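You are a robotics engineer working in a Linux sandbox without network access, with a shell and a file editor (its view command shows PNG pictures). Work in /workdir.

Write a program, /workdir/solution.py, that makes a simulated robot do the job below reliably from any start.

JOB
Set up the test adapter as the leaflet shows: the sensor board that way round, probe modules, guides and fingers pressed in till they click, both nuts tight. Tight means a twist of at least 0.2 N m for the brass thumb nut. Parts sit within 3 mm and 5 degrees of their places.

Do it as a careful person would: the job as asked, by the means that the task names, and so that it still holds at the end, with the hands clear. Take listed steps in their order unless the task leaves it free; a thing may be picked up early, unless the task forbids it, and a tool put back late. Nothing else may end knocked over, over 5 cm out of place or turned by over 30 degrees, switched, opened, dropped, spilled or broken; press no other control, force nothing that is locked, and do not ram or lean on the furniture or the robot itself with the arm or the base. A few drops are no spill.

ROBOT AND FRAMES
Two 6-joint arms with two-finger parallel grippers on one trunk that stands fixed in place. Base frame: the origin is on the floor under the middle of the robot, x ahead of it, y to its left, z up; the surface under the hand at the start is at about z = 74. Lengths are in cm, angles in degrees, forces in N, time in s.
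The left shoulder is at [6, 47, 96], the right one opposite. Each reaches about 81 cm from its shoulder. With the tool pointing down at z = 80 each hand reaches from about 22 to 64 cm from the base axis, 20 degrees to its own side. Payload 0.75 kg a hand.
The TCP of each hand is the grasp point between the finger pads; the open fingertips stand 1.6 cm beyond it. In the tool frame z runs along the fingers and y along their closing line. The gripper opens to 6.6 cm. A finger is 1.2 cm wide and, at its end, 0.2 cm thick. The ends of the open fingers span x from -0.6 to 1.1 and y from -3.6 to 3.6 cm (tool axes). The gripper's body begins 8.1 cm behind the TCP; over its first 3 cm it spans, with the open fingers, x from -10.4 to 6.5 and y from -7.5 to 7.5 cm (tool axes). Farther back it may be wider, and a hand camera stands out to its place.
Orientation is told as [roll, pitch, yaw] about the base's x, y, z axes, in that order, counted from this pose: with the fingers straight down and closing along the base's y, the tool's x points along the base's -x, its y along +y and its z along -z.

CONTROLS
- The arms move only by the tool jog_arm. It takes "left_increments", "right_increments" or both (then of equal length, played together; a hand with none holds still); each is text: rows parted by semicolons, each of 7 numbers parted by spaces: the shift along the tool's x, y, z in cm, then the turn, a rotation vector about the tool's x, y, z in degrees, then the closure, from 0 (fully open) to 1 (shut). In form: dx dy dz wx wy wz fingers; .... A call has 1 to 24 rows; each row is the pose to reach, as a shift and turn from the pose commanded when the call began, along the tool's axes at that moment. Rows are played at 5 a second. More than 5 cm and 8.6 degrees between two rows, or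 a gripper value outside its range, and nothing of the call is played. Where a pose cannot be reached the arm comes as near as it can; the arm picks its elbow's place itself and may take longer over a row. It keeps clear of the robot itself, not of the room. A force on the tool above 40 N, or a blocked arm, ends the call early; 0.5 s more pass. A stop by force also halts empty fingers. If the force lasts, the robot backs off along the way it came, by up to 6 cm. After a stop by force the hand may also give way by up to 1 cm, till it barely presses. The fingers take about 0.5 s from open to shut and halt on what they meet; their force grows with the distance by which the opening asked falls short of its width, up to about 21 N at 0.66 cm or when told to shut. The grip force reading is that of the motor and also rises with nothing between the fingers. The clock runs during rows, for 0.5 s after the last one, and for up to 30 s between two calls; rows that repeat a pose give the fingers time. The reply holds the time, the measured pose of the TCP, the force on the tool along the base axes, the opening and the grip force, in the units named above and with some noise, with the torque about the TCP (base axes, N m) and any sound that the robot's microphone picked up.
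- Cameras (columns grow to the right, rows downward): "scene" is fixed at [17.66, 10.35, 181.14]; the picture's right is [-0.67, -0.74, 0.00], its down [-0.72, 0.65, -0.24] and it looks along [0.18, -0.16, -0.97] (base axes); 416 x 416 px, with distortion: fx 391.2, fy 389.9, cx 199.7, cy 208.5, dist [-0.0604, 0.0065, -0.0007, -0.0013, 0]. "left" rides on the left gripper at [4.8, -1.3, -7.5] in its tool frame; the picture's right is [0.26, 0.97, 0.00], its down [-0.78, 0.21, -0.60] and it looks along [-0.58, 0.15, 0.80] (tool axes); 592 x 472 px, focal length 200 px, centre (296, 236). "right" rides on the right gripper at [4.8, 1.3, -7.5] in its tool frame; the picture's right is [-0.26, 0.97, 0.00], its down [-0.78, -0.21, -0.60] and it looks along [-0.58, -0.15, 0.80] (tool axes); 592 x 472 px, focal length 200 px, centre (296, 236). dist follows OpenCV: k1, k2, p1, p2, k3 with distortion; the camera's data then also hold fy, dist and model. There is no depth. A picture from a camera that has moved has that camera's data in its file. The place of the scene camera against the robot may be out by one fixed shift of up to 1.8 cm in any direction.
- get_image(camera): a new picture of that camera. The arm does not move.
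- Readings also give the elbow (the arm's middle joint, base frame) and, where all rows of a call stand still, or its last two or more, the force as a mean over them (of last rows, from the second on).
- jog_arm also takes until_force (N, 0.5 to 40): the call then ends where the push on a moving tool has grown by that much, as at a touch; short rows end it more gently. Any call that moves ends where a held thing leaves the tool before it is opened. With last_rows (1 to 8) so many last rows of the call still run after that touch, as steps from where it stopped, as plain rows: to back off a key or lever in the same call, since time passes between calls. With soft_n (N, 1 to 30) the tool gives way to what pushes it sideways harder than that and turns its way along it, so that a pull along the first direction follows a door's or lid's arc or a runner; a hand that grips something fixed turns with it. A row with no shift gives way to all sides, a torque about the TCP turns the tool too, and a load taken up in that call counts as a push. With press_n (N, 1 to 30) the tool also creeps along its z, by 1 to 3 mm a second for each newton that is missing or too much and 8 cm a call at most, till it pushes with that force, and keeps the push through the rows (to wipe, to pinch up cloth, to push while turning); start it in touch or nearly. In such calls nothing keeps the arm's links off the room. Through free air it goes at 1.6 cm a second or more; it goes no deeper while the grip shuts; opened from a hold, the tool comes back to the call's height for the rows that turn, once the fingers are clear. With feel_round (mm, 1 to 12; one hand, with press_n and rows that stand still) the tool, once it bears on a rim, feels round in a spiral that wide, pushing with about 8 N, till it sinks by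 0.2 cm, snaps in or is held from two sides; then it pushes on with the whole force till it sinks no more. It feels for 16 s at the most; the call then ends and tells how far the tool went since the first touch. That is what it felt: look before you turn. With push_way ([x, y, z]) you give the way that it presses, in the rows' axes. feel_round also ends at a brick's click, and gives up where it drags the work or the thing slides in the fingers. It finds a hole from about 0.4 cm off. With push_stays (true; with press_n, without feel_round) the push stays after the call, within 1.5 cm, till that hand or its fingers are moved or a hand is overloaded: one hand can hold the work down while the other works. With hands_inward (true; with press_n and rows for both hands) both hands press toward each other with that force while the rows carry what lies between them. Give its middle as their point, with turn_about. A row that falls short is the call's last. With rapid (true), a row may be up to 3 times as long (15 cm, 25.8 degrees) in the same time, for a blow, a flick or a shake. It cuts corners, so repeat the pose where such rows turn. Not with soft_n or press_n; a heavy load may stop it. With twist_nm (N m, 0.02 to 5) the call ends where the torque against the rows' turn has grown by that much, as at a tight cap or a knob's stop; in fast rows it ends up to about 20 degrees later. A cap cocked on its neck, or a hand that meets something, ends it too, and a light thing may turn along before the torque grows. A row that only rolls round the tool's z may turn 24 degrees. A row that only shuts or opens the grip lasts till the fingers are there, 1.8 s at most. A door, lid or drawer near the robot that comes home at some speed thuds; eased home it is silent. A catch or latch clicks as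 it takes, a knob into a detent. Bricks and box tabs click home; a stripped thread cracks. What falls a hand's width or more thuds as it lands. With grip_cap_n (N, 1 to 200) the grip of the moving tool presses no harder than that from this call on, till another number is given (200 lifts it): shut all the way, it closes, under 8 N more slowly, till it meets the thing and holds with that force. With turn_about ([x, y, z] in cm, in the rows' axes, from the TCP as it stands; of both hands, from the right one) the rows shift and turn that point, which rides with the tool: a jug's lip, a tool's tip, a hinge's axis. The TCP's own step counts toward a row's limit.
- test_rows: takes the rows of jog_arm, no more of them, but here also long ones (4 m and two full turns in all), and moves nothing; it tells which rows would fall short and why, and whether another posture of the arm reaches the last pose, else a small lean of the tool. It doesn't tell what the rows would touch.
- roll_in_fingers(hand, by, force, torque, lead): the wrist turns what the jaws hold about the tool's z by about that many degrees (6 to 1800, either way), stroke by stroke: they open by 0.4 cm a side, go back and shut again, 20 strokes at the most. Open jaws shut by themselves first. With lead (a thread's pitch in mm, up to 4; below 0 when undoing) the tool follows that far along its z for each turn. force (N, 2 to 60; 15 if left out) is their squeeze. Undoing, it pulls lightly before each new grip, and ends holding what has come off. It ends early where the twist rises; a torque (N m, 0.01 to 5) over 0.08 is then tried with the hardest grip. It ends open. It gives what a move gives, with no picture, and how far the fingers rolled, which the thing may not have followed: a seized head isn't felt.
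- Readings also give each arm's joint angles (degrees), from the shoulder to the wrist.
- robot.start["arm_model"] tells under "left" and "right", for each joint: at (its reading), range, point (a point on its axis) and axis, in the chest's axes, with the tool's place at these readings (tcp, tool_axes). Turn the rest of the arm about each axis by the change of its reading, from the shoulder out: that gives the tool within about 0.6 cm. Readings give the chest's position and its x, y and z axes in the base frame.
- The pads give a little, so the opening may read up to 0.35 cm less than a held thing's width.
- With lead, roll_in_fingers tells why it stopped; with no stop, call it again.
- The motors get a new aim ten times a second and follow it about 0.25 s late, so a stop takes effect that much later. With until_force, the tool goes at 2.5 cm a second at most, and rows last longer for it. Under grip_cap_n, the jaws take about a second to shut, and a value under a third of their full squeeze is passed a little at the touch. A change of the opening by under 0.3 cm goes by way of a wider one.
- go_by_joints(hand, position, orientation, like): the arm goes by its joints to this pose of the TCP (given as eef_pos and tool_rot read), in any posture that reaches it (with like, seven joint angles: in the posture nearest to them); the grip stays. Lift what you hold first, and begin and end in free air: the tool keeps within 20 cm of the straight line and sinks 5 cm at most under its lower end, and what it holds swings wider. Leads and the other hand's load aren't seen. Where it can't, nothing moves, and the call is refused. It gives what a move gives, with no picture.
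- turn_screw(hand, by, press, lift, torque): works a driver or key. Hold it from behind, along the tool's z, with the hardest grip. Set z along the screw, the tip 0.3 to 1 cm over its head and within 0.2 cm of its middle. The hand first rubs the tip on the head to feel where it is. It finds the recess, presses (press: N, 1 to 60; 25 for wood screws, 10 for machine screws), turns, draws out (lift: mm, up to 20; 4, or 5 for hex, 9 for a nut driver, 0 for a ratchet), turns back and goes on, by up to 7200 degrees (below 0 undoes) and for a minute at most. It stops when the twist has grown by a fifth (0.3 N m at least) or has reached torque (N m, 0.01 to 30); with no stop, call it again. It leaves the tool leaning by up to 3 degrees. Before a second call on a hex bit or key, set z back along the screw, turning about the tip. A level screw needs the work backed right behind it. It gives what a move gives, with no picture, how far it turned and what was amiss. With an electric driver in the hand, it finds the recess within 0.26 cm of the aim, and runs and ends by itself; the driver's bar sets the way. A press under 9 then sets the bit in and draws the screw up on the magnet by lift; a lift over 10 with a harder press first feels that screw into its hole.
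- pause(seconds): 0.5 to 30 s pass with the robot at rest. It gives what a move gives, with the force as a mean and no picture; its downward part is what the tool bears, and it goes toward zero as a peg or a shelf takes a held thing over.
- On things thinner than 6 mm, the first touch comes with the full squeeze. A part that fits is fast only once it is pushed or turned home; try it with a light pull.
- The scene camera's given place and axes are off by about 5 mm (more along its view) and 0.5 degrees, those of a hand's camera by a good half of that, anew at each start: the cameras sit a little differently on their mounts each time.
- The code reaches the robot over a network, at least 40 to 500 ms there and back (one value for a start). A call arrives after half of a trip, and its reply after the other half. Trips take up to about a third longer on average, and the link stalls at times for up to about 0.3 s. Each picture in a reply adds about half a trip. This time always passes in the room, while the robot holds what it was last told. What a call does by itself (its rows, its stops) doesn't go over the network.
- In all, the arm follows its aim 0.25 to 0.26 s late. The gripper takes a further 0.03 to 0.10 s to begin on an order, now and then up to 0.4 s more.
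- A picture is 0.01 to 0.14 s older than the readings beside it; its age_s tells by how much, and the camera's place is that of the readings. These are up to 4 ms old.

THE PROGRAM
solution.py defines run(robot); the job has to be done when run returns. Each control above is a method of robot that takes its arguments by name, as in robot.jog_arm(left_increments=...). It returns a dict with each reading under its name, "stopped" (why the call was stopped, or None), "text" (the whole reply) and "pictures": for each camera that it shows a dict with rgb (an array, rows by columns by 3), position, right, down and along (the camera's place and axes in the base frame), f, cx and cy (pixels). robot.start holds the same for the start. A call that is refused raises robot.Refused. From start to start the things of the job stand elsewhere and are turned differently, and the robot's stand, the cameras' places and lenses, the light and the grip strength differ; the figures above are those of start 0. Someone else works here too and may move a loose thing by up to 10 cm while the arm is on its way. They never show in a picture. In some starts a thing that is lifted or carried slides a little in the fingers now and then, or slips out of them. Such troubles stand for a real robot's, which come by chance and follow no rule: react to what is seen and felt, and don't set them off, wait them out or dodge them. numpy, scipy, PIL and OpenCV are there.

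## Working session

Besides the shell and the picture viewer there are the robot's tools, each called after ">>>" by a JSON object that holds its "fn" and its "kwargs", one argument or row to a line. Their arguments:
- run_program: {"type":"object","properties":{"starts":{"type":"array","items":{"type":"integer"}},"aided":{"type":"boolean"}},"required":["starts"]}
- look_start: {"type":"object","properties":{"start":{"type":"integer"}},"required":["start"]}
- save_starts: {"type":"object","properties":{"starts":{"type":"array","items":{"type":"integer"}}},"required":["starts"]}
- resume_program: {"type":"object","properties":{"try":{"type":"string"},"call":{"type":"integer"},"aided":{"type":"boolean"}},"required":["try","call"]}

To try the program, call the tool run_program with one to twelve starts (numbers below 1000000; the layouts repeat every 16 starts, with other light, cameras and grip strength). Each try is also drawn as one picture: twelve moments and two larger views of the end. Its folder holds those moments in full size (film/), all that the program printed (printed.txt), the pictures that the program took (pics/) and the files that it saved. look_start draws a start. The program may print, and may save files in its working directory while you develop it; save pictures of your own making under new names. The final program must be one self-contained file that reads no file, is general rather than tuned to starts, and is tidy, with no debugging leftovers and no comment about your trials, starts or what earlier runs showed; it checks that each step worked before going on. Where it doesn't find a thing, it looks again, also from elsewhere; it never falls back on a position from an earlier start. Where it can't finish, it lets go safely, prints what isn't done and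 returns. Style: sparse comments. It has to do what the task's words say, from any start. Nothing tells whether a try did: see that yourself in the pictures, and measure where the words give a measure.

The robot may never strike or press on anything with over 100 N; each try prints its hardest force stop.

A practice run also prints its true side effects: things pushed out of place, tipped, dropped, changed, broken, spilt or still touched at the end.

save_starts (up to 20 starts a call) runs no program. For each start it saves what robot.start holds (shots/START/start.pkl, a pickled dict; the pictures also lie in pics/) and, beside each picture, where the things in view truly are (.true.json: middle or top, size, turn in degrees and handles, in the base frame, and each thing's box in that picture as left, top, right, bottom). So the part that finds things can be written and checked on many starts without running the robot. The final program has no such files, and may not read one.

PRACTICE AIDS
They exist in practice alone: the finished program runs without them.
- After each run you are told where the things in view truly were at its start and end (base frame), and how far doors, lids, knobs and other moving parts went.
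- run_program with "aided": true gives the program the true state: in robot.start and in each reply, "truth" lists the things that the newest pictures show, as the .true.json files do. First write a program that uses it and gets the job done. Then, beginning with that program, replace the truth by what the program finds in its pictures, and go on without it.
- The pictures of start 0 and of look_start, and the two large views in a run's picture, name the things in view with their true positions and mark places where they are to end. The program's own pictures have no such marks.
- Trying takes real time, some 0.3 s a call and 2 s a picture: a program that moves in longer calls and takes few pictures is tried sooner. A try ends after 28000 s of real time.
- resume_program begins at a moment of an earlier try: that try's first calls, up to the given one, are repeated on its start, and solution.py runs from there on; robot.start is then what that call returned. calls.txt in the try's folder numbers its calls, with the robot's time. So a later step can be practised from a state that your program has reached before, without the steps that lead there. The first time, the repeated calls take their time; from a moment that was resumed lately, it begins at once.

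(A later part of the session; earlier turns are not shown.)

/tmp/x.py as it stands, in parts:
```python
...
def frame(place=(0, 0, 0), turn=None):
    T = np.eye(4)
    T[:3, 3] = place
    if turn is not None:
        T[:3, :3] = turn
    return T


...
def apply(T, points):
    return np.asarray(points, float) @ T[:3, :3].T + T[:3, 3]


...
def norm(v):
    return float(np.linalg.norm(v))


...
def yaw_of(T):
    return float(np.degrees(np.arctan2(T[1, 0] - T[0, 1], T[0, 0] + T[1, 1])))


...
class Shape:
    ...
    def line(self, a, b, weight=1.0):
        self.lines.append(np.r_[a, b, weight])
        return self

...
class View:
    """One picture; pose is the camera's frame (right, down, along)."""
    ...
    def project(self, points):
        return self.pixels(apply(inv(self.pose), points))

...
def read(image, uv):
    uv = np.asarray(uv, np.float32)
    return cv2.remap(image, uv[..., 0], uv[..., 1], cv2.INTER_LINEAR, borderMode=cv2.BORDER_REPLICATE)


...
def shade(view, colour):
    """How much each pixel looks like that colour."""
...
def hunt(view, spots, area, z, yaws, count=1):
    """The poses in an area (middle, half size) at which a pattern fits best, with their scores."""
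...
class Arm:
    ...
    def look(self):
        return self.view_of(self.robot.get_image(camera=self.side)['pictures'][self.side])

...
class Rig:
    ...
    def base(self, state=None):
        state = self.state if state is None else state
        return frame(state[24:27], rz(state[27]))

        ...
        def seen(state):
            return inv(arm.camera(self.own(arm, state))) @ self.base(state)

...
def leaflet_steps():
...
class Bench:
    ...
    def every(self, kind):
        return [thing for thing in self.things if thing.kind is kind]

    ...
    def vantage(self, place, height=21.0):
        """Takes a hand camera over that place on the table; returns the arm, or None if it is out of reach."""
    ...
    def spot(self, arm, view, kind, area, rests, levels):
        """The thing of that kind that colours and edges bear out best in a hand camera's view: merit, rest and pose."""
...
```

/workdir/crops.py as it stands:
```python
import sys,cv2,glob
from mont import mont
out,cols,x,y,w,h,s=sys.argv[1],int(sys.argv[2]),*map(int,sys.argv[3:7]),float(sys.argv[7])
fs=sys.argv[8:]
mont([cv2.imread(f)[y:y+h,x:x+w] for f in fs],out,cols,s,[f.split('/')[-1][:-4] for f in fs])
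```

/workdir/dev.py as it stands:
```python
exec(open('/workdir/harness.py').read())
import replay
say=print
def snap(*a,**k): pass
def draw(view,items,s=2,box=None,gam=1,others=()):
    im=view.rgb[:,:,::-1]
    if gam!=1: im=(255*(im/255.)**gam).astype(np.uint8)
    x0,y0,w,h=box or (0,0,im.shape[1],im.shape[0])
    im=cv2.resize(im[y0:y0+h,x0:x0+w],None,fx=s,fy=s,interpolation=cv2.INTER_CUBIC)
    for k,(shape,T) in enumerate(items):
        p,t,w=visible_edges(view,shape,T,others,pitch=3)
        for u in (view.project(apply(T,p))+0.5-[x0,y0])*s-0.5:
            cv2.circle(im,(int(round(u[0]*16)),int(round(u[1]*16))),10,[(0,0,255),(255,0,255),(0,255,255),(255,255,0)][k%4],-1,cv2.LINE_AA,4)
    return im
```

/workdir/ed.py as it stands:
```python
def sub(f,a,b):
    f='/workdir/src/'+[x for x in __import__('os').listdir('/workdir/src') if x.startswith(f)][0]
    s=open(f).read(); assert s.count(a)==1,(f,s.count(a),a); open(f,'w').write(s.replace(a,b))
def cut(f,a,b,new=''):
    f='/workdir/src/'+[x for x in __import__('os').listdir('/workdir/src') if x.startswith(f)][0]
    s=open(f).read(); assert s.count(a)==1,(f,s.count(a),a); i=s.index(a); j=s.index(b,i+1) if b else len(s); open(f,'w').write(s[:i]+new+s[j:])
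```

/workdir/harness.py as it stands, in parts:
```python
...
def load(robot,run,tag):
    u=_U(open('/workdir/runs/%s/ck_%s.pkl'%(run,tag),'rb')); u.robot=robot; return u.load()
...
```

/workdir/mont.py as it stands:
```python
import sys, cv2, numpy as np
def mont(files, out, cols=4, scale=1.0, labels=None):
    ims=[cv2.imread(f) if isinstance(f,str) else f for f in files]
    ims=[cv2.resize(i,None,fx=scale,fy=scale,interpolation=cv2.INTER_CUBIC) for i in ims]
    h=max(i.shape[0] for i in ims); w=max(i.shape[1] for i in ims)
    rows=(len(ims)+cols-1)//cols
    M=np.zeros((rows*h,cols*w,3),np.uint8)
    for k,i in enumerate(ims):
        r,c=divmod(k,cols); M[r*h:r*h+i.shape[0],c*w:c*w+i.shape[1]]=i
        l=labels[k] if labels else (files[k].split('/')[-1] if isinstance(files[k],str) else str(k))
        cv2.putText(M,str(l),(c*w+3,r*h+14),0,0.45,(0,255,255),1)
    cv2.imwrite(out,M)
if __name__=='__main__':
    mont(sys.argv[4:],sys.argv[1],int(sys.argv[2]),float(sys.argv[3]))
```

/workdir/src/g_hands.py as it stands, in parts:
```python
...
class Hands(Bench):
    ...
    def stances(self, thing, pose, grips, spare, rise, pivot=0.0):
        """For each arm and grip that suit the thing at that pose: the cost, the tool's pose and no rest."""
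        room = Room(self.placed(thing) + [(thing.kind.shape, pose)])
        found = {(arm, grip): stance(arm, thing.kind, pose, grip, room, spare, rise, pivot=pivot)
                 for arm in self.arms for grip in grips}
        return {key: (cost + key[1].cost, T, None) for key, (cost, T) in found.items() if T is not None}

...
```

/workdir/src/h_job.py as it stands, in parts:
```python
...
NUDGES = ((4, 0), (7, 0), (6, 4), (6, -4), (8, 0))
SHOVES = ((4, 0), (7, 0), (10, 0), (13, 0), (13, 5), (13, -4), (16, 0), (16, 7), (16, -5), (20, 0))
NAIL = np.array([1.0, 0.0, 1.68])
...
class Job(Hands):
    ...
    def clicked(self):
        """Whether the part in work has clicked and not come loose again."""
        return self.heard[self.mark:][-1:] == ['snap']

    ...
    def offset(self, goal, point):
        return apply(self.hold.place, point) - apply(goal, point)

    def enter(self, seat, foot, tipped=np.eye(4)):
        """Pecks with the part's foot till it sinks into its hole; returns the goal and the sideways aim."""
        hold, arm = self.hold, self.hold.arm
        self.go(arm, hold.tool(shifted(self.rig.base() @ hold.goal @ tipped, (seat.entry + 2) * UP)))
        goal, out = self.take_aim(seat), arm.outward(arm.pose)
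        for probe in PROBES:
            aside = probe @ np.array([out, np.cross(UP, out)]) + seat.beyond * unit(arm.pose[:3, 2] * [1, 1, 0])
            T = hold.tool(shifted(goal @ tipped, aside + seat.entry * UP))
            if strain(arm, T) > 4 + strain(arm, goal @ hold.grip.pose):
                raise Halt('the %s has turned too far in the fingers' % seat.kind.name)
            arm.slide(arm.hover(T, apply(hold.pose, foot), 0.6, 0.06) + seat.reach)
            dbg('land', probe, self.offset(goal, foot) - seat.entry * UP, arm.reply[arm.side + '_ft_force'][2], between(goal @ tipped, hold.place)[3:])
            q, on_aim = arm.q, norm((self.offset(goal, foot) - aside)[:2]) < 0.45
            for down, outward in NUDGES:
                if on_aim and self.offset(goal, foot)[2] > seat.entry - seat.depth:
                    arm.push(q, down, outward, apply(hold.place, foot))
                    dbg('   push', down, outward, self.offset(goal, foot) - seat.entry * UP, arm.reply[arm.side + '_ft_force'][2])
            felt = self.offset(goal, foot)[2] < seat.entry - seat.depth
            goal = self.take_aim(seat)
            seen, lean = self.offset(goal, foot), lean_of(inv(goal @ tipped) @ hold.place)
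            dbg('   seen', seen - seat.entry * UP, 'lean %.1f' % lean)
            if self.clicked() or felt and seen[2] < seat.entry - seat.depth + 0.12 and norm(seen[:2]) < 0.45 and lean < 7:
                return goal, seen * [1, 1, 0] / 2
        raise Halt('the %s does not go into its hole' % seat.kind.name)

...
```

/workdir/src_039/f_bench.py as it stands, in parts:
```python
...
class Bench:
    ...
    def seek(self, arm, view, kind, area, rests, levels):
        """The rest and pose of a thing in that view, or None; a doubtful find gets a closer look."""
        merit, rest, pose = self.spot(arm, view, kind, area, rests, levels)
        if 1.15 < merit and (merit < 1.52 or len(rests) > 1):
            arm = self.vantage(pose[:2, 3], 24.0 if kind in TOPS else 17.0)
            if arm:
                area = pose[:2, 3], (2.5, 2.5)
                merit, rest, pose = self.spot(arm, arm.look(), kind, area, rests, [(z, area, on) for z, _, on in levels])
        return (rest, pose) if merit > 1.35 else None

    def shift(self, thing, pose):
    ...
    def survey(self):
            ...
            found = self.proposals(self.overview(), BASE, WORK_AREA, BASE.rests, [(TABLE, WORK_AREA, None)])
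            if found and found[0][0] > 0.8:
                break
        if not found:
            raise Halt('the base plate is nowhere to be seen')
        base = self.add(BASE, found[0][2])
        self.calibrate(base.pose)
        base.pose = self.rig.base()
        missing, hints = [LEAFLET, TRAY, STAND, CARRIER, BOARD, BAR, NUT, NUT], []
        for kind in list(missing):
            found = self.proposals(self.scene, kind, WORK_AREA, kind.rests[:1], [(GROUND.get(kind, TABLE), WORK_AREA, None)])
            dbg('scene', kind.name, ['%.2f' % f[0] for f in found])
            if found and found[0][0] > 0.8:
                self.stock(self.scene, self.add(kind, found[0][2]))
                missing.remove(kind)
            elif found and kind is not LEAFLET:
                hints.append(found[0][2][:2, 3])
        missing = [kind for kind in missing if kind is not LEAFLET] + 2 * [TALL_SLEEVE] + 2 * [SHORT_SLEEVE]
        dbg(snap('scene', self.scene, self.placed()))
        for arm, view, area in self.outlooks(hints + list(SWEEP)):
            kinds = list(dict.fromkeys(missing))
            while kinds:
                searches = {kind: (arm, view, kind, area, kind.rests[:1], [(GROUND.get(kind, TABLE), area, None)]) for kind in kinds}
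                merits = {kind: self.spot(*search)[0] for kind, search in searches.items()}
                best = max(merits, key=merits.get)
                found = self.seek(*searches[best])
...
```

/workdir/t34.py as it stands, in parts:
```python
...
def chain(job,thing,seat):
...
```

View /workdir/v/a.png

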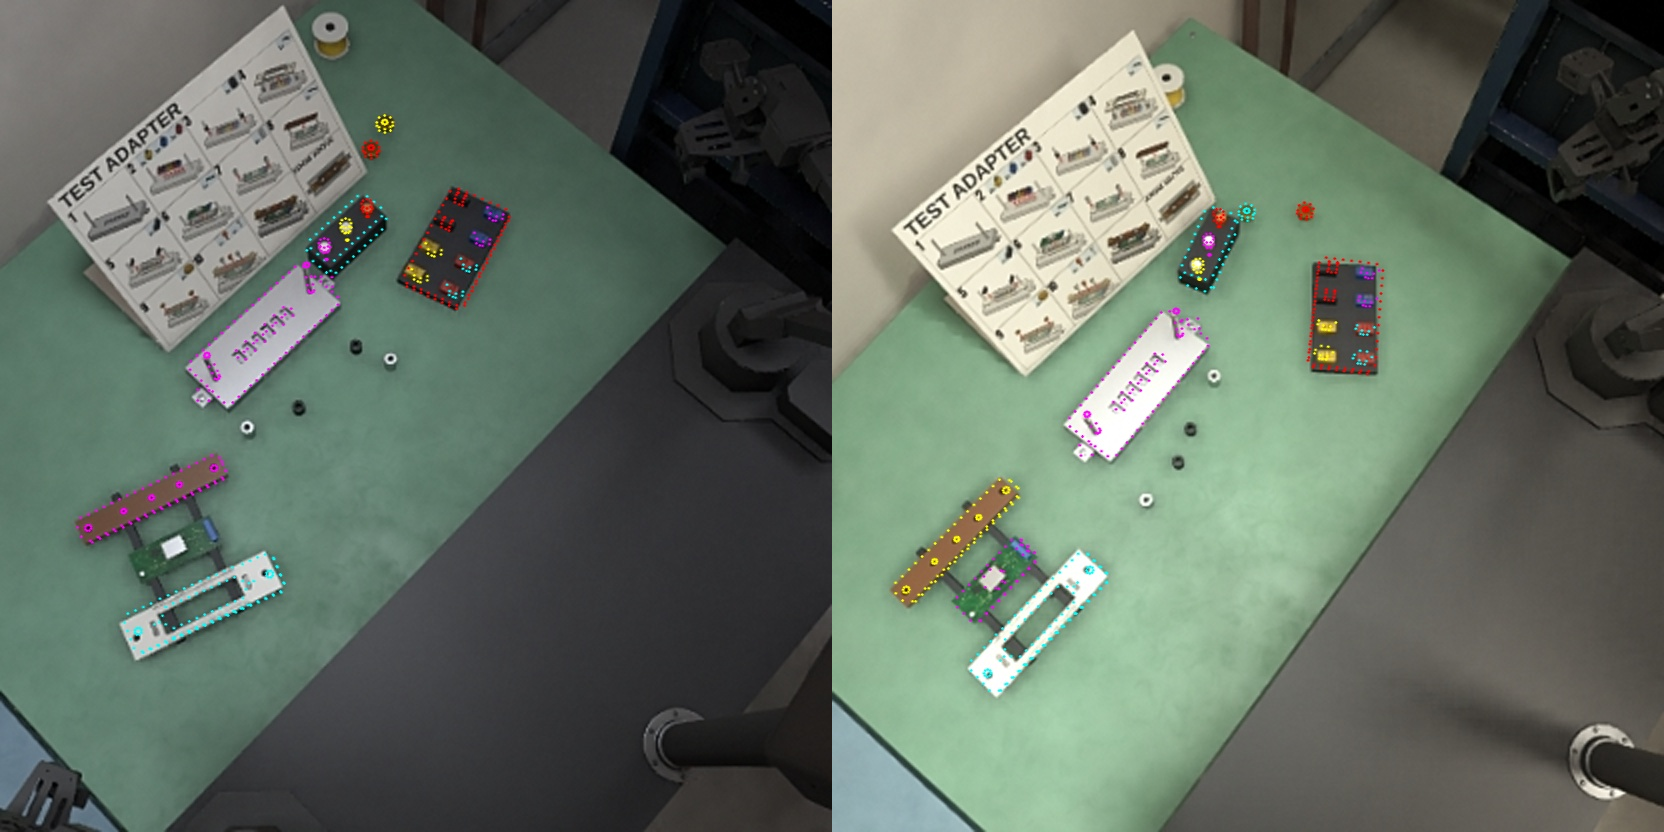

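View /workdir/v/b.png

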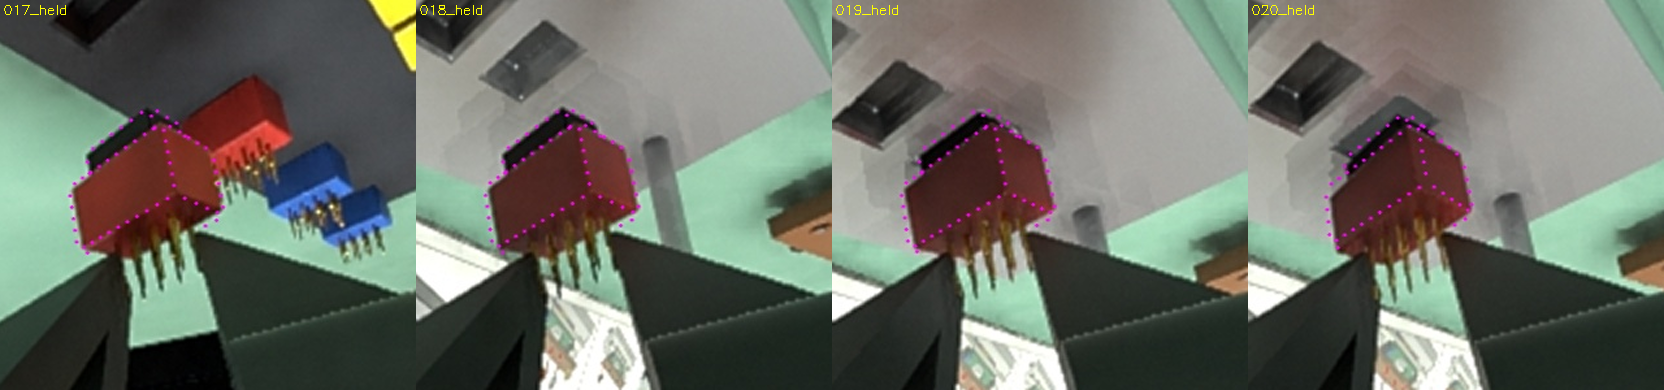

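```bash
cd /workdir && grep -H "^found leaflet" runs/0{35,36,38,39,40}*/out.txt | tr -s ' ' | cut -d/ -f2- | sed 's/.out.txt:found leaflet//' | tr '\n' ';'; echo; python3 - <<'E'
import glob,re
for f in sorted(glob.glob('/workdir/runs/0[34][90]_*/out.txt')):
    if '030' in f: continue
    print('##',f.split('/')[3]); cur=None
    for l in open(f):
        l=re.sub(r'\s+',' ',l.replace('[ ','['))
        if l.startswith('====='): cur=l if 'module' in l or 'guide' in l else None; name=l[6:9]+re.search(r'\[(.*?)\]',l).group(1).split()[1]; continue
        if not cur: continue
        if l.startswith('land'): v=re.search(r'\[(.*?)\]',l).group(1); row=[name,'L',v,'|']
        elif l.startswith(' push'): row.append(re.search(r'\[(.*?)\]',l).group(1).split()[2])
        elif l.startswith(' seen'): print(*row,'| seen',l[6:]); 
        elif 'snap' in l and '<<' in l: print('     snap',end=' ')
E
```

```text
035_start0 [72.28 -0.78 74. ] 5.1;035_start1 [68.5 4.98 74. ] 3.0;035_start2 [71.26 -8.88 74. ] -5.4;035_start3 [73.42 -9.66 74. ] -0.9;036_start1 [68.5 5.16 74. ] 3.0;036_start3 [73.42 -9.66 74. ] -0.9;036_start4 [70.6 -8.82 74. ] 0.0;036_start5 [68.86 1.98 74. ] -6.0;038_start1 [68.5 5.16 74. ] 3.0;038_start4 [70.78 -8.82 74. ] 0.0;038_start6 [72.64 -5.64 74. ] 2.7;038_start9 [72.88 -9.66 74. ] 3.9;039_start1 [68.5 5.16 74. ] 3.0;039_start4 [70.6 -8.82 74. ] 0.0;039_start6 [72.64 -5.64 74. ] 2.7;039_start9 [72.7 -9.66 74. ] 4.8;040_start10 [69.04 13.14 74. ] -13.8;040_start11 [69.76 8.52 74. ] -94.2;040_start12 [67.48 7.98 74. ] -3.3;040_start13 [54.1 -8.82 74. ] -4.5;
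## 039_start1
red4.75 L 0.04 0.12 0.01 | -0.15 -0.19 -0.22 -0.24 | seen [0.05 0.13 -0.23] lean 1.2 
     snap blu2.85 L 0.09 0.19 0.06 | -0.09 -0.19 -0.25 | seen [-0. 0.16 -0.28] lean 0.2 
     snap yel0.95 L 0.11 0. -0.04 | -0.13 -0.28 | seen [0.07 -0.02 -0.27] lean 0.4 
     snap yel-0.95 L 0.2 -0.11 0.03 | -0.1 -0.15 -0.23 | seen [0.24 -0.03 -0.24] lean 3.1 
     snap red-2.85 L 0.12 -0.03 0.08 | -0.07 -0.09 -0.11 -0.2 -0.23 | seen [0.02 -0.02 -0.24] lean 0.1 
     snap blu-4.75 L 0.11 0. 0.01 | -0.15 -0.29 | seen [0.1 0.01 -0.26] lean 1.9 
     snap ## 039_start4
red4.75 L 0.05 0.15 0.06 | -0.14 -0.14 -0.16 -0.29 | seen [0.06 0.13 -0.32] lean 2.0 
     snap blu2.85 L 0.12 0.13 0.02 | -0.16 -0.26 | seen [0.01 0.13 -0.32] lean 0.5 
     snap yel0.95 L 0.18 -0.05 0.02 | -0.12 -0.28 | seen [0.15 -0.02 -0.26] lean 2.1 
     snap yel-0.95 L 0.09 -0.01 0.02 | -0.14 -0.27 | seen [0.08 -0.01 -0.26] lean 0.7 
     snap red-2.85 L 0.11 -0.01 -0.05 | -0.09 -0.21 -0.21 -0.3 | seen [0.15 -0.07 -0.37] lean 3.5 
     snap blu-4.75 L 0.09 -0.04 -0.02 | -0.13 -0.27 | seen [0.09 -0.02 -0.29] lean 2.2 
     snap ## 039_start6
red4.75 L 0.09 0.06 -0.1  | -0.24 | seen [0.05 0.16 -0.15] lean 2.1 
     snap blu2.85 L 0.2 0.01 0.05 | -0.06 -0.08 -0.14 -0.23 | seen [0.03 0. -0.21] lean 0.9 
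     snap yel0.95 L 0.16 0.01 0.05 | -0.16 -0.27 | seen [0.06 0.01 -0.27] lean 0.2 
     snap yel-0.95 L 0.12 -0.01 0.03 | -0.1 -0.18 -0.22 | seen [0.03 0.01 -0.21] lean 0.5 
     snap red-2.85 L -0.34 -0.47 0.05 | 0.03 0.05 0.01 -0.02 -0.04 | seen [-0.51 -0.51 -0.01] lean 1.3 
red-2.85 L 0.19 -0.01 0.21 | -0.32 | seen [-0. -0.02 -0.34] lean 0.6 
     snap blu-4.75 L 0.17 -0.02 0.03 | -0.11 -0.27 | seen [0.06 -0.02 -0.24] lean 0.1 
     snap ## 039_start9
red4.75 L 0.03 0.01 -0.06 | -0.21 -0.26 | seen [0.07 0.1 -0.25] lean 2.5 
     snap blu2.85 L 0.04 0.08 0.02 | -0.13 -0.23 | seen [0.02 0.13 -0.22] lean 1.5 
     snap yel0.95 L 0.21 -0.02 0.24 | 0.15 0.12 0.14 0.09 0.04 | seen [0.26 0. 0.08] lean 5.7 
yel0.95 L 0.7 0.35 1.59 | 0.81 1.61 2.43 0.92 0.92 | seen [0.13 0.11 0.9 ] lean 0.8 
yel0.95 L 0.71 0.46 2.26 | 1.39 1.3 0.99 0.71 1.1 | seen [0.19 0.07 1.01] lean 1.3 
     snap yel0.95 L 0.14 -0.06 0.08 | 0.03 0.03 0.07 0.04 -0.54 | seen [-0.15 0.14 -0.55] lean 0.8 
yel-0.95 L 0.18 0.01 0.15 | 0.13 0.12 0.13 0.11 0.09 | seen [0.29 0. 0.11] lean 3.6 
yel-0.95 L 0.13 0.07 0.05 | 0.02 -0.2 -0.24 | seen [0.07 0.14 -0.24] lean 0.8 
     snap ## 040_start10
red4.75 L 0.07 0.06 0.17 | -0.03 -0.07 -0.07 -0.13 -0.16 | seen [-0.08 -0. -0.19] lean 0.1 
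red4.75 L 0.14 0.09 0.2  | 0.16 0.13 0.14 0.11 0.1 | seen [0.39 0.55 -0.16] lean 7.6 
## 040_start11
red4.75 L 0.07 0.13 0.07 | -0.11 -0.13 -0.14 -0.14 -0.15 | seen [0.01 0.12 -0.18] lean 1.0 
red4.75 L 0.08 0.1 0.03 | -0.17 -0.19 -0.3 | seen [0.07 0.15 -0.28] lean 1.2 
     snap blu2.85 L 0.15 0.1 -0.02 | -0.07 -0.1 -0.12 -0.13 -0.28 | seen [0.01 0.14 -0.33] lean 0.6 
     snap yel0.95 L 0.17 0.14 -0.03 | -0.05 -0.12 -0.17 -0.2 -0.28 | seen [-0.02 0.14 -0.32] lean 0.7 
     snap yel-0.95 L 0.13 0.11 0.05 | -0.09 -0.1 -0.14 -0.3 | seen [0.01 0.08 -0.34] lean 0.4 
     snap red-2.85 L 0.1 -0.06 0.01 | -0.14 -0.28 | seen [0.21 -0.03 -0.29] lean 2.7 
     snap blu-4.75 L 0.08 -0.04 -0.05 | -0.12 -0.15 -0.21 -0.28 | seen [0.09 -0.01 -0.32] lean 0.1 
     snap ## 040_start12
red4.75 L 0.02 0.09 -0.02 | -0.11 -0.16 -0.19 -0.27 | seen [0.03 0.1 -0.28] lean 2.7 
     snap blu2.85 L 0.09 0.07 0.  | -0.13 -0.31 | seen [0.02 0.1 -0.32] lean 2.2 
     snap yel0.95 L 0.17 -0.08 -0.04 | -0.06 -0.14 -0.16 -0.24 | seen [0.2 -0.05 -0.22] lean 3.7 
     snap yel-0.95 L 0.1 -0.03 -0.1  | -0.21 -0.25 | seen [0.06 -0.03 -0.21] lean 0.3 
     snap red-2.85 L 0.13 -0.03 0.02 | -0.21 -0.23 | seen [0.02 -0.04 -0.19] lean 0.7 
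     snap blu-4.75 L 0.16 -0.02 -0.02 | -0.18 -0.3 | seen [0.04 -0.02 -0.27] lean 0.6 
     snap gui-6.83 L -0.09 -0.07 0.02 | -0.21 -0.4 | seen [-0.04 -0.05 -0.46] lean 2.8 
     snap      snap gui6.83 L 0.05 -0. 0.1  | -0.17 -0.45 | seen [0. -0.01 -0.52] lean 0.6 
## 040_start13
```

```bash
cd /workdir && ls shots | tr '\n' ' '; python3 - <<'E'
import json,glob,collections
c=collections.Counter()
for f in glob.glob('/workdir/shots/*/pics/*.true.json'):
    d=json.load(open(f))
    items=d if isinstance(d,list) else d.get('things',d)
    for t in items: c[t['name'] if isinstance(t,dict) else t]+=1
print(c)
E
cat replay.py | head -40; cat t34.py
```

```text
0 1 10 11 12 13 14 15 2 3 4 5 6 7 8 9 Counter({'short black sleeve': 96, 'tall silver sleeve': 96, 'red probe module': 96, 'blue probe module': 96, 'yellow probe module': 96, 'black board guide': 96, 'white board carrier': 48, 'green sensor board': 48, 'brown bridge bar': 48, 'brass thumb nut': 48})
import pickle,os,sys
def readlog(run):
    f=open('/workdir/runs/%s/log.pkl'%run,'rb'); L=[]
    while True:
        try: L.append(pickle.load(f))
        except (EOFError,pickle.UnpicklingError): return L
class Done(BaseException): pass
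class Fake:
    class Refused(Exception): pass
    def __init__(s,run): s.L=readlog(run); s.start=s.L[0][2]; s.k=0
    def __getattr__(s,name):
        def call(**kw):
            s.k+=1
            if s.k>=len(s.L): raise Done()
            n,k,r=s.L[s.k]; assert n==name,(s.k,n,name)
            if 'refused' in r: raise s.Refused(r['refused'])
            return r
        return call
exec(open('dev.py').read())
import time
def chain(job,thing,seat):
    t=time.time()
    try:
        for _ in range(5):
            h=job.plan(thing,seat)
            if not h.rest: break
            thing.pose,thing.rest=h.goal,h.rest
        else: print('LOOP')
    except Halt as e: print('FAIL',e)
    print('%.1f s'%(time.time()-t))
if __name__=='__main__':
  for run,xy,yaw in (('036_start5',(47.3,-16.3),143),('036_start1',(54.8,-26.5),71)):
    job,seats=load(None,run,'survey')
    seat=seats[0]; thing=max(job.every(RED),key=lambda t:t.pose[1,3]); thing.holder=None
    for k,yw in ((1,yaw),(2,yaw)):
        rest=RED.rests[k]; thing.rest=rest; thing.pose=frame((*xy,TABLE),rz(yw))@rest.pose
        print('==',run,k); chain(job,thing,seat)
```

```bash
cd /workdir && cat > t37.py <<'E'
exec(open('dev.py').read())
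import glob
runs=['035_start0','039_start1','035_start2','036_start3','039_start4','036_start5','039_start6','039_start9','040_start10','040_start11','040_start12','040_start13']
if not os.path.exists('scenes.pkl'):
    S={}
    for run in runs:
        f=open('runs/%s/log.pkl'%run,'rb')
        while True:
            n,k,r=pickle.load(f)
            if n=='get_image' and k['camera']=='scene': S[run]=r['pictures']['scene']; break
    pickle.dump(S,open('scenes.pkl','wb'))
S=pickle.load(open('scenes.pkl','rb'))
ims=[]
for run in runs:
    v=View(S[run]); b=hunt(v,BASE.rests[0].spots,WORK_AREA,TABLE,np.arange(-90,90,6))[0]
    found=hunt(v,LEAFLET.rests[0].spots,(b[1][:2,3]+(14,0),(8,25)),TABLE,np.arange(-30,31,4),2)
    print(run,'%.2f'%b[0],b[1][:2,3],[('%.2f'%s,T[:2,3],'%.0f'%yaw_of(T)) for s,T in found])
    im=v.rgb[:,:,::-1].copy(); T=found[0][1]
    for a,c in (((0,-21,0),(0,21,0)),((0,21,0),(7.5,21,21)),((0,-21,0),(7.5,-21,21))):
        p=v.project(apply(T,[a,c])).astype(int); cv2.line(im,tuple(p[0]),tuple(p[1]),(0,0,255),1)
    w=(shade(v,'white')*255).astype(np.uint8)
    ims.append(np.vstack([im[:260,:300],cv2.cvtColor(w,cv2.COLOR_GRAY2BGR)[:260,:300]]))
cv2.imwrite('v/a.png',np.vstack([np.hstack(ims[:6]),np.hstack(ims[6:])]))
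E
python3 t37.py
```

```text
035_start0 0.95 [58.3  -6.12] [('0.96', array([71.68, -4.24]), '5'), ('0.72', array([ 74.02, -27.52]), '6')]
039_start1 0.91 [57.58 -4.74] [('0.96', array([67.54,  5.24]), '2'), ('0.73', array([ 69.7 , -12.64]), '11')]
035_start2 0.94 [58.24 -4.2 ] [('0.95', array([ 70.24, -10.48]), '-5'), ('0.78', array([ 69.04, -28.  ]), '-4')]
036_start3 0.96 [58.12 -4.68] [('0.88', array([73.  , -7.78]), '-1'), ('0.74', array([ 72.94, -26.98]), '0')]
039_start4 0.93 [60.64 -4.56] [('0.92', array([ 73.3 , -11.92]), '1'), ('0.78', array([73.54,  6.14]), '-2')]
036_start5 0.96 [58.42 -4.02] [('0.94', array([68.74,  1.82]), '-6'), ('0.71', array([ 68.5 , -16.84]), '-0')]
039_start6 0.96 [58.3 -5.7] [('0.95', array([72.7 , -7.36]), '3'), ('0.75', array([ 73.6, -28. ]), '3')]
039_start9 0.96 [58.9  -3.54] [('0.93', array([72.76, -8.14]), '4'), ('0.77', array([ 74.2 , -26.32]), '5')]
040_start10 0.96 [59.08 -4.8 ] [('0.92', array([70.18, 13.4 ]), '-14'), ('0.65', array([79.18, -5.08]), '24')]
040_start11 0.93 [59.8 -3.3] [('0.86', array([ 67.72, -12.7 ]), '1'), ('0.71', array([68.2,  5.6]), '-2')]
040_start12 0.96 [60.34 -6.06] [('0.95', array([69.64,  8.72]), '-3'), ('0.69', array([ 68.74, -11.26]), '-2')]
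040_start13 0.96 [57.52 -4.32] [('0.83', array([ 69.22, -13.72]), '-6'), ('0.70', array([71.62,  6.02]), '-7')]
```

View /workdir/v/a.png

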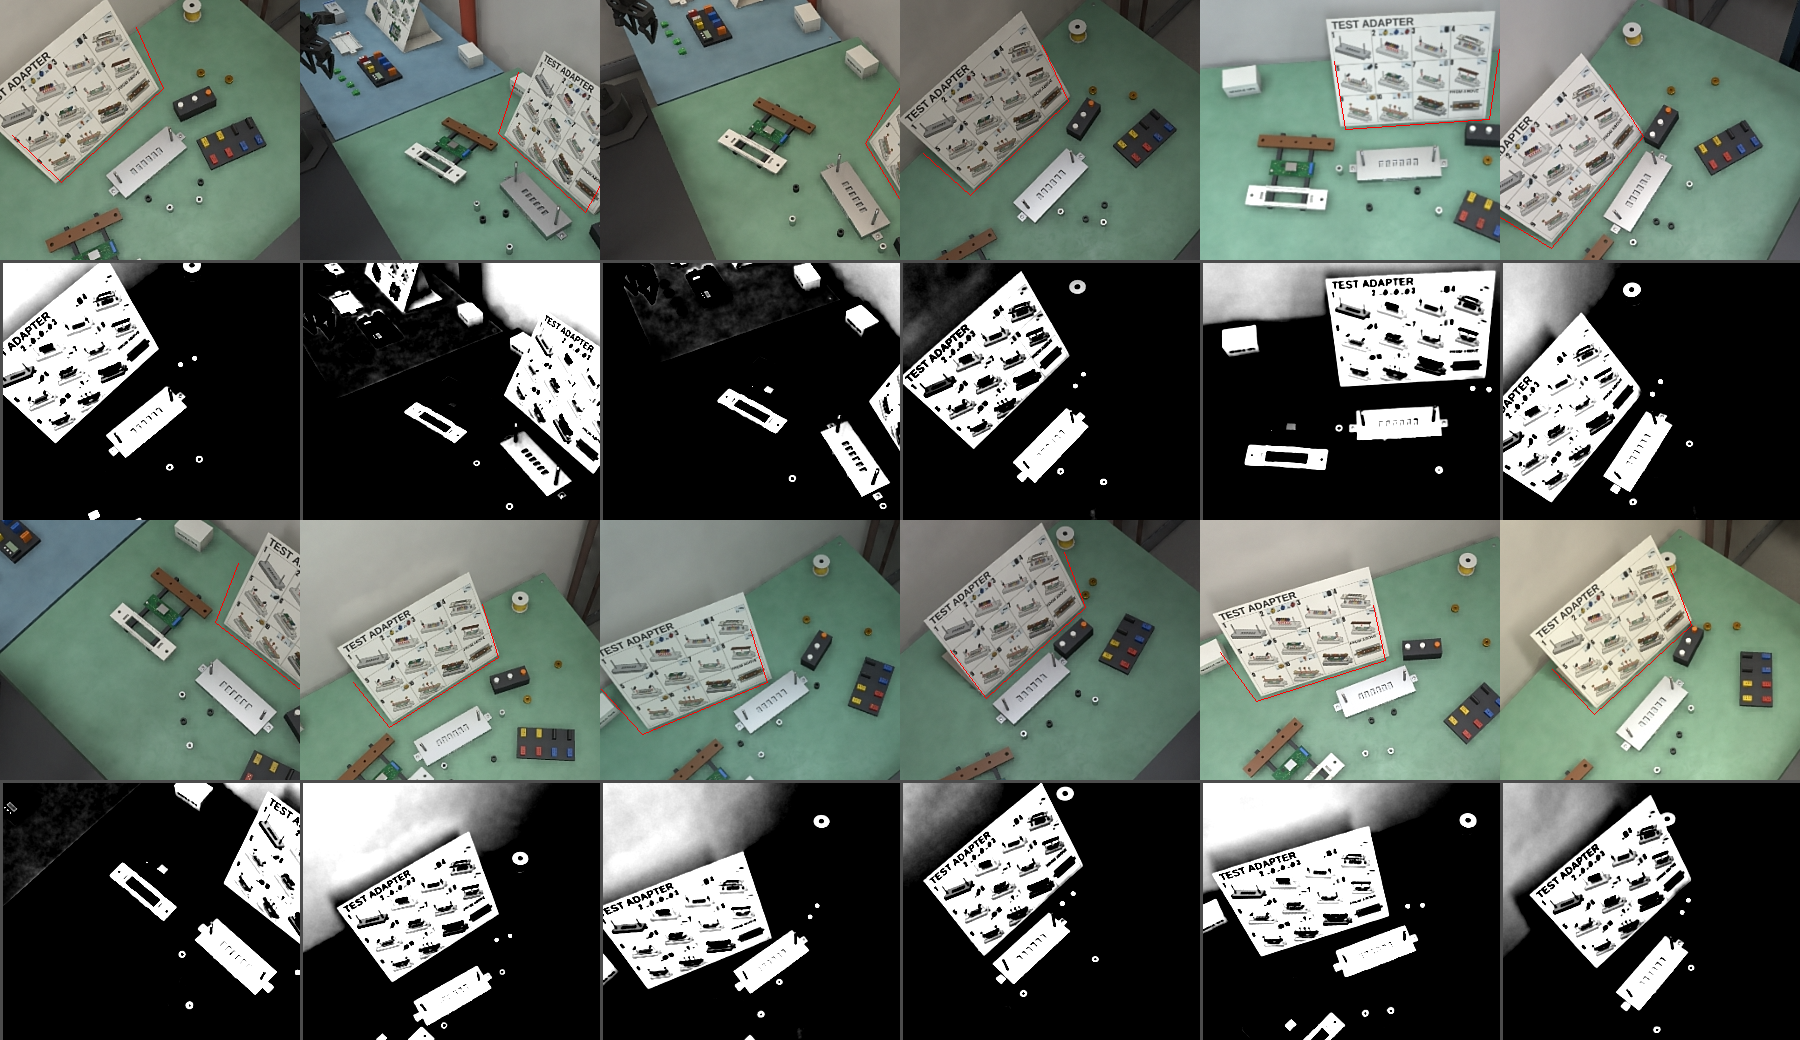

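```bash
cd /workdir && grep -B12 "^found short sleeve \[ *68" runs/040_start13/out.txt | tr -s ' '; python3 - <<'E'
import cv2,numpy as np
a=[cv2.resize(cv2.imread('runs/040_start13/s/%03d_spot.jpg'%s),None,fx=.7,fy=.7) for s in (17,18)]
cv2.imwrite('v/a.png',np.hstack(a))
E
```

```text
#13
 cand short sleeve 0 [46.81 9.85 74. ] score 0.59 share 0.23 n 3
#14
go left [ 24. 56. 100.] floor 81.0 least 1.00 wanted 0.90 22
go right [ 47.61 -32.29 88. ] floor 81.0 least 1.00 wanted 0.90 15
#15
#16
go right [ 58.07 -38.75 89.52] floor 81.0 least 1.00 wanted 0.90 7
 cand short sleeve 0 [ 68.85 -32.15 74. ] score 0.75 share 0.62 n 5
#17
 cand short sleeve 0 [ 68.85 -32.15 74. ] score 0.75 share 0.62 n 5
#18
found short sleeve [ 68.81 -31.73 74.01] 0.0
```

View /workdir/v/a.png

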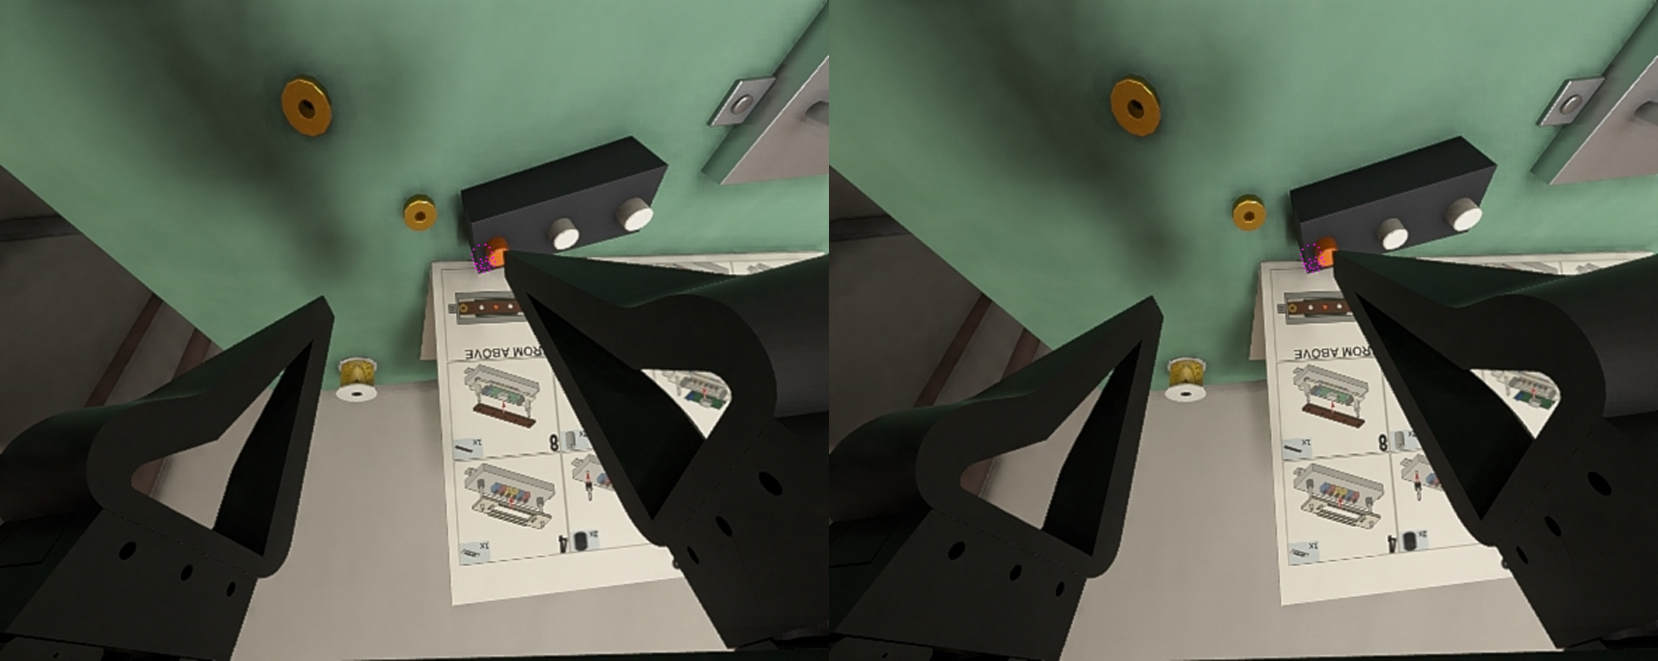

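```bash
cd /workdir && cat > e7.py <<'E'
from ed import *
sub('f_','''        merit, rest, pose = self.spot(arm, view, kind, area, rests, levels)
        if 1.15 < merit and (merit < 1.52 or len(rests) > 1):
            arm = self.vantage(pose[:2, 3], 24.0 if kind in TOPS else 17.0)
            if arm:
                area = pose[:2, 3], (2.5, 2.5)
                merit, rest, pose = self.spot(arm, arm.look(), kind, area, rests, [(z, area, on) for z, _, on in levels])
        return (rest, pose) if merit > 1.35 else None
''','''        (merit, rest, pose), least = self.spot(arm, view, kind, area, rests, levels), 1.52
        if 1.15 < merit and (merit < least or len(rests) > 1):
            arm = self.vantage(pose[:2, 3], 24.0 if kind in TOPS else 17.0)
            if arm:
                area, least = (pose[:2, 3], (2.5, 2.5)), 1.35
                merit, rest, pose = self.spot(arm, arm.look(), kind, area, rests, [(z, area, on) for z, _, on in levels])
        return (rest, pose) if merit > least else None
''')
sub('f_','''        missing, hints = [LEAFLET, TRAY, STAND, CARRIER, BOARD, BAR, NUT, NUT], []
''','''        behind = base.pose[:2, 3] + (14, 0), (8, 25)
        for score, pose in hunt(self.scene, LEAFLET.rests[0].spots, behind, TABLE, np.arange(-30, 31, 4)):
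            if score > 0.7:
                self.add(LEAFLET, pose)
        missing, hints = [TRAY, STAND, CARRIER, BOARD, BAR, NUT, NUT], []
''')
sub('f_','elif found and kind is not LEAFLET:','elif found:')
sub('f_','missing = [kind for kind in missing if kind is not LEAFLET] + 2','missing += 2')
sub('h_','''            felt = self.offset(goal, foot)[2] < seat.entry - seat.depth
''','''            felt, enough = seat.entry - self.offset(goal, foot)[2], seat.depth / (1 if seat.entry > 1 else 2)
''')
sub('h_','''            if self.clicked() or felt and seen[2] < seat.entry - seat.depth + 0.12 and norm(seen[:2]) < 0.45 and lean < 7:
''','''            if self.clicked() or min(felt, (seat.entry - seen[2]) / 0.7) > enough and norm(seen[:2]) < 0.45 and lean < 7:
''')
sub('h_','SHOVES = ((4, 0), (7, 0), (10, 0), (13, 0),','SHOVES = ((4, 0), (7, 0), (10, 0), (10, -5), (13, 0),')
E
python3 e7.py; cat > t38.py <<'E'
exec(open('t34.py').read().split("if __name__")[0])
job,seats=load(None,'040_start10','survey')
seats=sum(leaflet_steps(),[])
seat=seats[0]; thing=max(job.every(RED),key=lambda t:t.pose[1,3]); thing.holder=None
for yw in (143,-37):
    rest=RED.rests[1]; thing.rest=rest; thing.pose=frame((60.1,-0.45,76.2),rz(yw))@rest.pose
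    print(yw,[(k[0].side,k[1].heading,k[1].tilt,'%.1f'%v[0]) for k,v in job.stances(thing,thing.pose,rest.grips,1.2,4).items()])
    chain(job,thing,seat)
E
python3 t38.py; tail -22 runs/040_start10/out.txt | head -12 | tr -s ' '
```

```text
143 [('right', 90, -43, '2.6'), ('right', 90, -36, '2.7'), ('right', 270, 41, '1.8'), ('right', 270, 48, '2.2'), ('right', 270, 55, '5.6')]
plan red probe module direct inf
  staged 1 right 270 41 0 [ 28.65 -15.61  74.75] 150
plan red probe module direct inf
  staged 0 right 270 -36 0 [ 29.   -15.    74.67] 150
plan red probe module direct 4.10 ('right', 64, 43)
11.2 s
-37 [('right', 90, 41, '1.8'), ('right', 90, 48, '2.2'), ('right', 90, 55, '5.6'), ('right', 270, -43, '2.6'), ('right', 270, -36, '2.7')]
plan red probe module direct inf
  staged 0 right 90 48 0 [ 29.   -15.    74.67] 0
plan red probe module direct 3.93 ('right', 64, 43)
1.0 s
 cand red probe module 1 [59.88 -2.39 76.94] score 0.83 share 0.51 n 12
#21
go right [56.28 -5.05 85.5 ] floor 81.0 least 1.00 wanted 0.90 6
 cand red probe module 3 [59.85 -0.96 78.7 ] score 0.90 share 0.45 n 16
 cand red probe module 0 [60.17 -1.24 76.87] score 0.89 share 0.71 n 14
 cand red probe module 1 [60.12 -0.45 76.94] score 0.89 share 0.84 n 23
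 cand red probe module 2 [60.61 -0.95 77.49] score 0.87 share 0.31 n 9
 cand red probe module 3 [59.34 -1.93 78.7 ] score 0.86 share 0.50 n 20
 cand red probe module 2 [59.58 -2.24 77.49] score 0.84 share 0.51 n 16
 cand red probe module 0 [59.27 -1.77 76.87] score 0.78 share 0.59 n 12
#22
plan red probe module direct inf
```

```bash
cd /workdir && cat > t38.py <<'E'
exec(open('t34.py').read().split("if __name__")[0])
job,seats=load(None,'040_start10','survey')
print(job.every(LEAFLET)[0].pose[:3,3],job.rig.base()[:3,3])
seats=sum(leaflet_steps(),[])
seat=seats[0]; thing=max(job.every(RED),key=lambda t:t.pose[1,3]); thing.holder=None
for k in (1,2,3):
  rest=RED.rests[k]; thing.rest=rest
  for p in ((60.1,-0.45,76.2),(56,1,76.2),(61,-7,76.2),(65,-2,74),(52.5,-2,74)):
    row=[]
    for yw in range(0,360,20):
        thing.pose=frame(p,rz(yw))@rest.pose
        st=job.stances(thing,thing.pose,rest.grips,1.2,4)
        row.append('%4.1f'%min([v[0] for v in st.values()]+[99]))
    print(k,p,' '.join(row))
E
python3 t38.py
```

```text
[69.04 13.14 74.  ] [58.01 -4.9  76.2 ]
1 (60.1, -0.45, 76.2) 99.0 99.0 99.0 99.0 99.0  3.6  1.8  1.7  3.7 99.0 99.0 99.0 99.0 99.0  3.6  1.8  1.7  3.7
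1 (56, 1, 76.2) 99.0  4.2  3.0  1.5  1.6  2.3  1.2  1.0  1.6 99.0  4.2  3.0  1.5  1.6  2.3  1.2  1.0  1.6
1 (61, -7, 76.2) 99.0 99.0 99.0 99.0  3.0  3.4  2.8  1.9  4.4 99.0 99.0 99.0 99.0  3.0  3.4  2.8  1.9  4.4
1 (65, -2, 74) 99.0 99.0 99.0 99.0 99.0 99.0 99.0 99.0 99.0 99.0 99.0 99.0 99.0 99.0 99.0 99.0 99.0 99.0
1 (52.5, -2, 74)  5.4 99.0 99.0 99.0  2.5  2.1 99.0 99.0 99.0  5.4 99.0 99.0 99.0  2.5  2.1 99.0 99.0 99.0
2 (60.1, -0.45, 76.2) 99.0  1.6  0.8  1.5 99.0 99.0 99.0 99.0 99.0 99.0  1.6  0.8  1.5 99.0 99.0 99.0 99.0 99.0
2 (56, 1, 76.2)  1.7  0.9  0.3  0.5  1.8 99.0  2.5  2.3  0.4  1.7  0.9  0.3  0.5  1.8 99.0  2.5  2.3  0.4
2 (61, -7, 76.2)  1.2 99.0  0.4  1.6 99.0 99.0 99.0  3.1 99.0  1.2 99.0  0.4  1.6 99.0 99.0 99.0  3.1 99.0
2 (65, -2, 74) 99.0 99.0 99.0 99.0 99.0 99.0 99.0 99.0 99.0 99.0 99.0 99.0 99.0 99.0 99.0 99.0 99.0 99.0
2 (52.5, -2, 74)  1.6 99.0 99.0 99.0 99.0 99.0 99.0 99.0 99.0  1.6 99.0 99.0 99.0 99.0 99.0 99.0 99.0 99.0
3 (60.1, -0.45, 76.2) 99.0  1.5  0.7  1.4 99.0  2.5  0.9  0.8  2.3 99.0  1.5  0.7  1.4 99.0  2.5  0.9  0.8  2.3
3 (56, 1, 76.2)  1.5  0.9  0.3  0.4  0.7  1.3  0.4  0.3  0.4  1.5  0.9  0.3  0.4  0.7  1.3  0.4  0.3  0.4
3 (61, -7, 76.2)  0.9 99.0  0.3  0.9  2.0  1.6  0.8  0.6  2.4  0.9 99.0  0.3  0.9  2.0  1.6  0.8  0.6  2.4
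3 (65, -2, 74) 99.0 99.0 99.0 99.0 99.0 99.0 99.0 99.0 99.0 99.0 99.0 99.0 99.0 99.0 99.0 99.0 99.0 99.0
3 (52.5, -2, 74)  1.5  3.7 99.0 99.0  2.3  2.1 99.0 99.0 99.0  1.5  3.7 99.0 99.0  2.3  2.1 99.0 99.0 99.0
```

```bash
cd /workdir && python3 crops.py v/b.png 2 490 260 220 200 3.6 runs/040_start10/s/019*.jpg runs/040_start10/s/020*.jpg; grep -h "  held" runs/039_*/out.txt runs/040_*/out.txt | awk '{m=($2>$3)?$2:$3; h[int(m*10)]++} END{for(k in h) print k,h[k]}' | sort -n | tr '\n' ';'; grep -h "  held" runs/039_*/out.txt runs/040_*/out.txt | awk '$3>$2+0.1' | tr -s ' '
```

```text
5 2;6 8;7 57;8 90;9 10; held 0.52 0.78 n 29 [ 0.1 0. 0.22 0.02 -5.8 0. ] 0.47 #37
 held 0.36 0.52 n 20 [-0.18 0. 0.11 -0.22 -8.56 -0.23] 1.53 #20
 held 0.67 0.79 n 25 [-0.02 0.01 -0.1 -0.01 8.28 0. ] 1.64 #49
```

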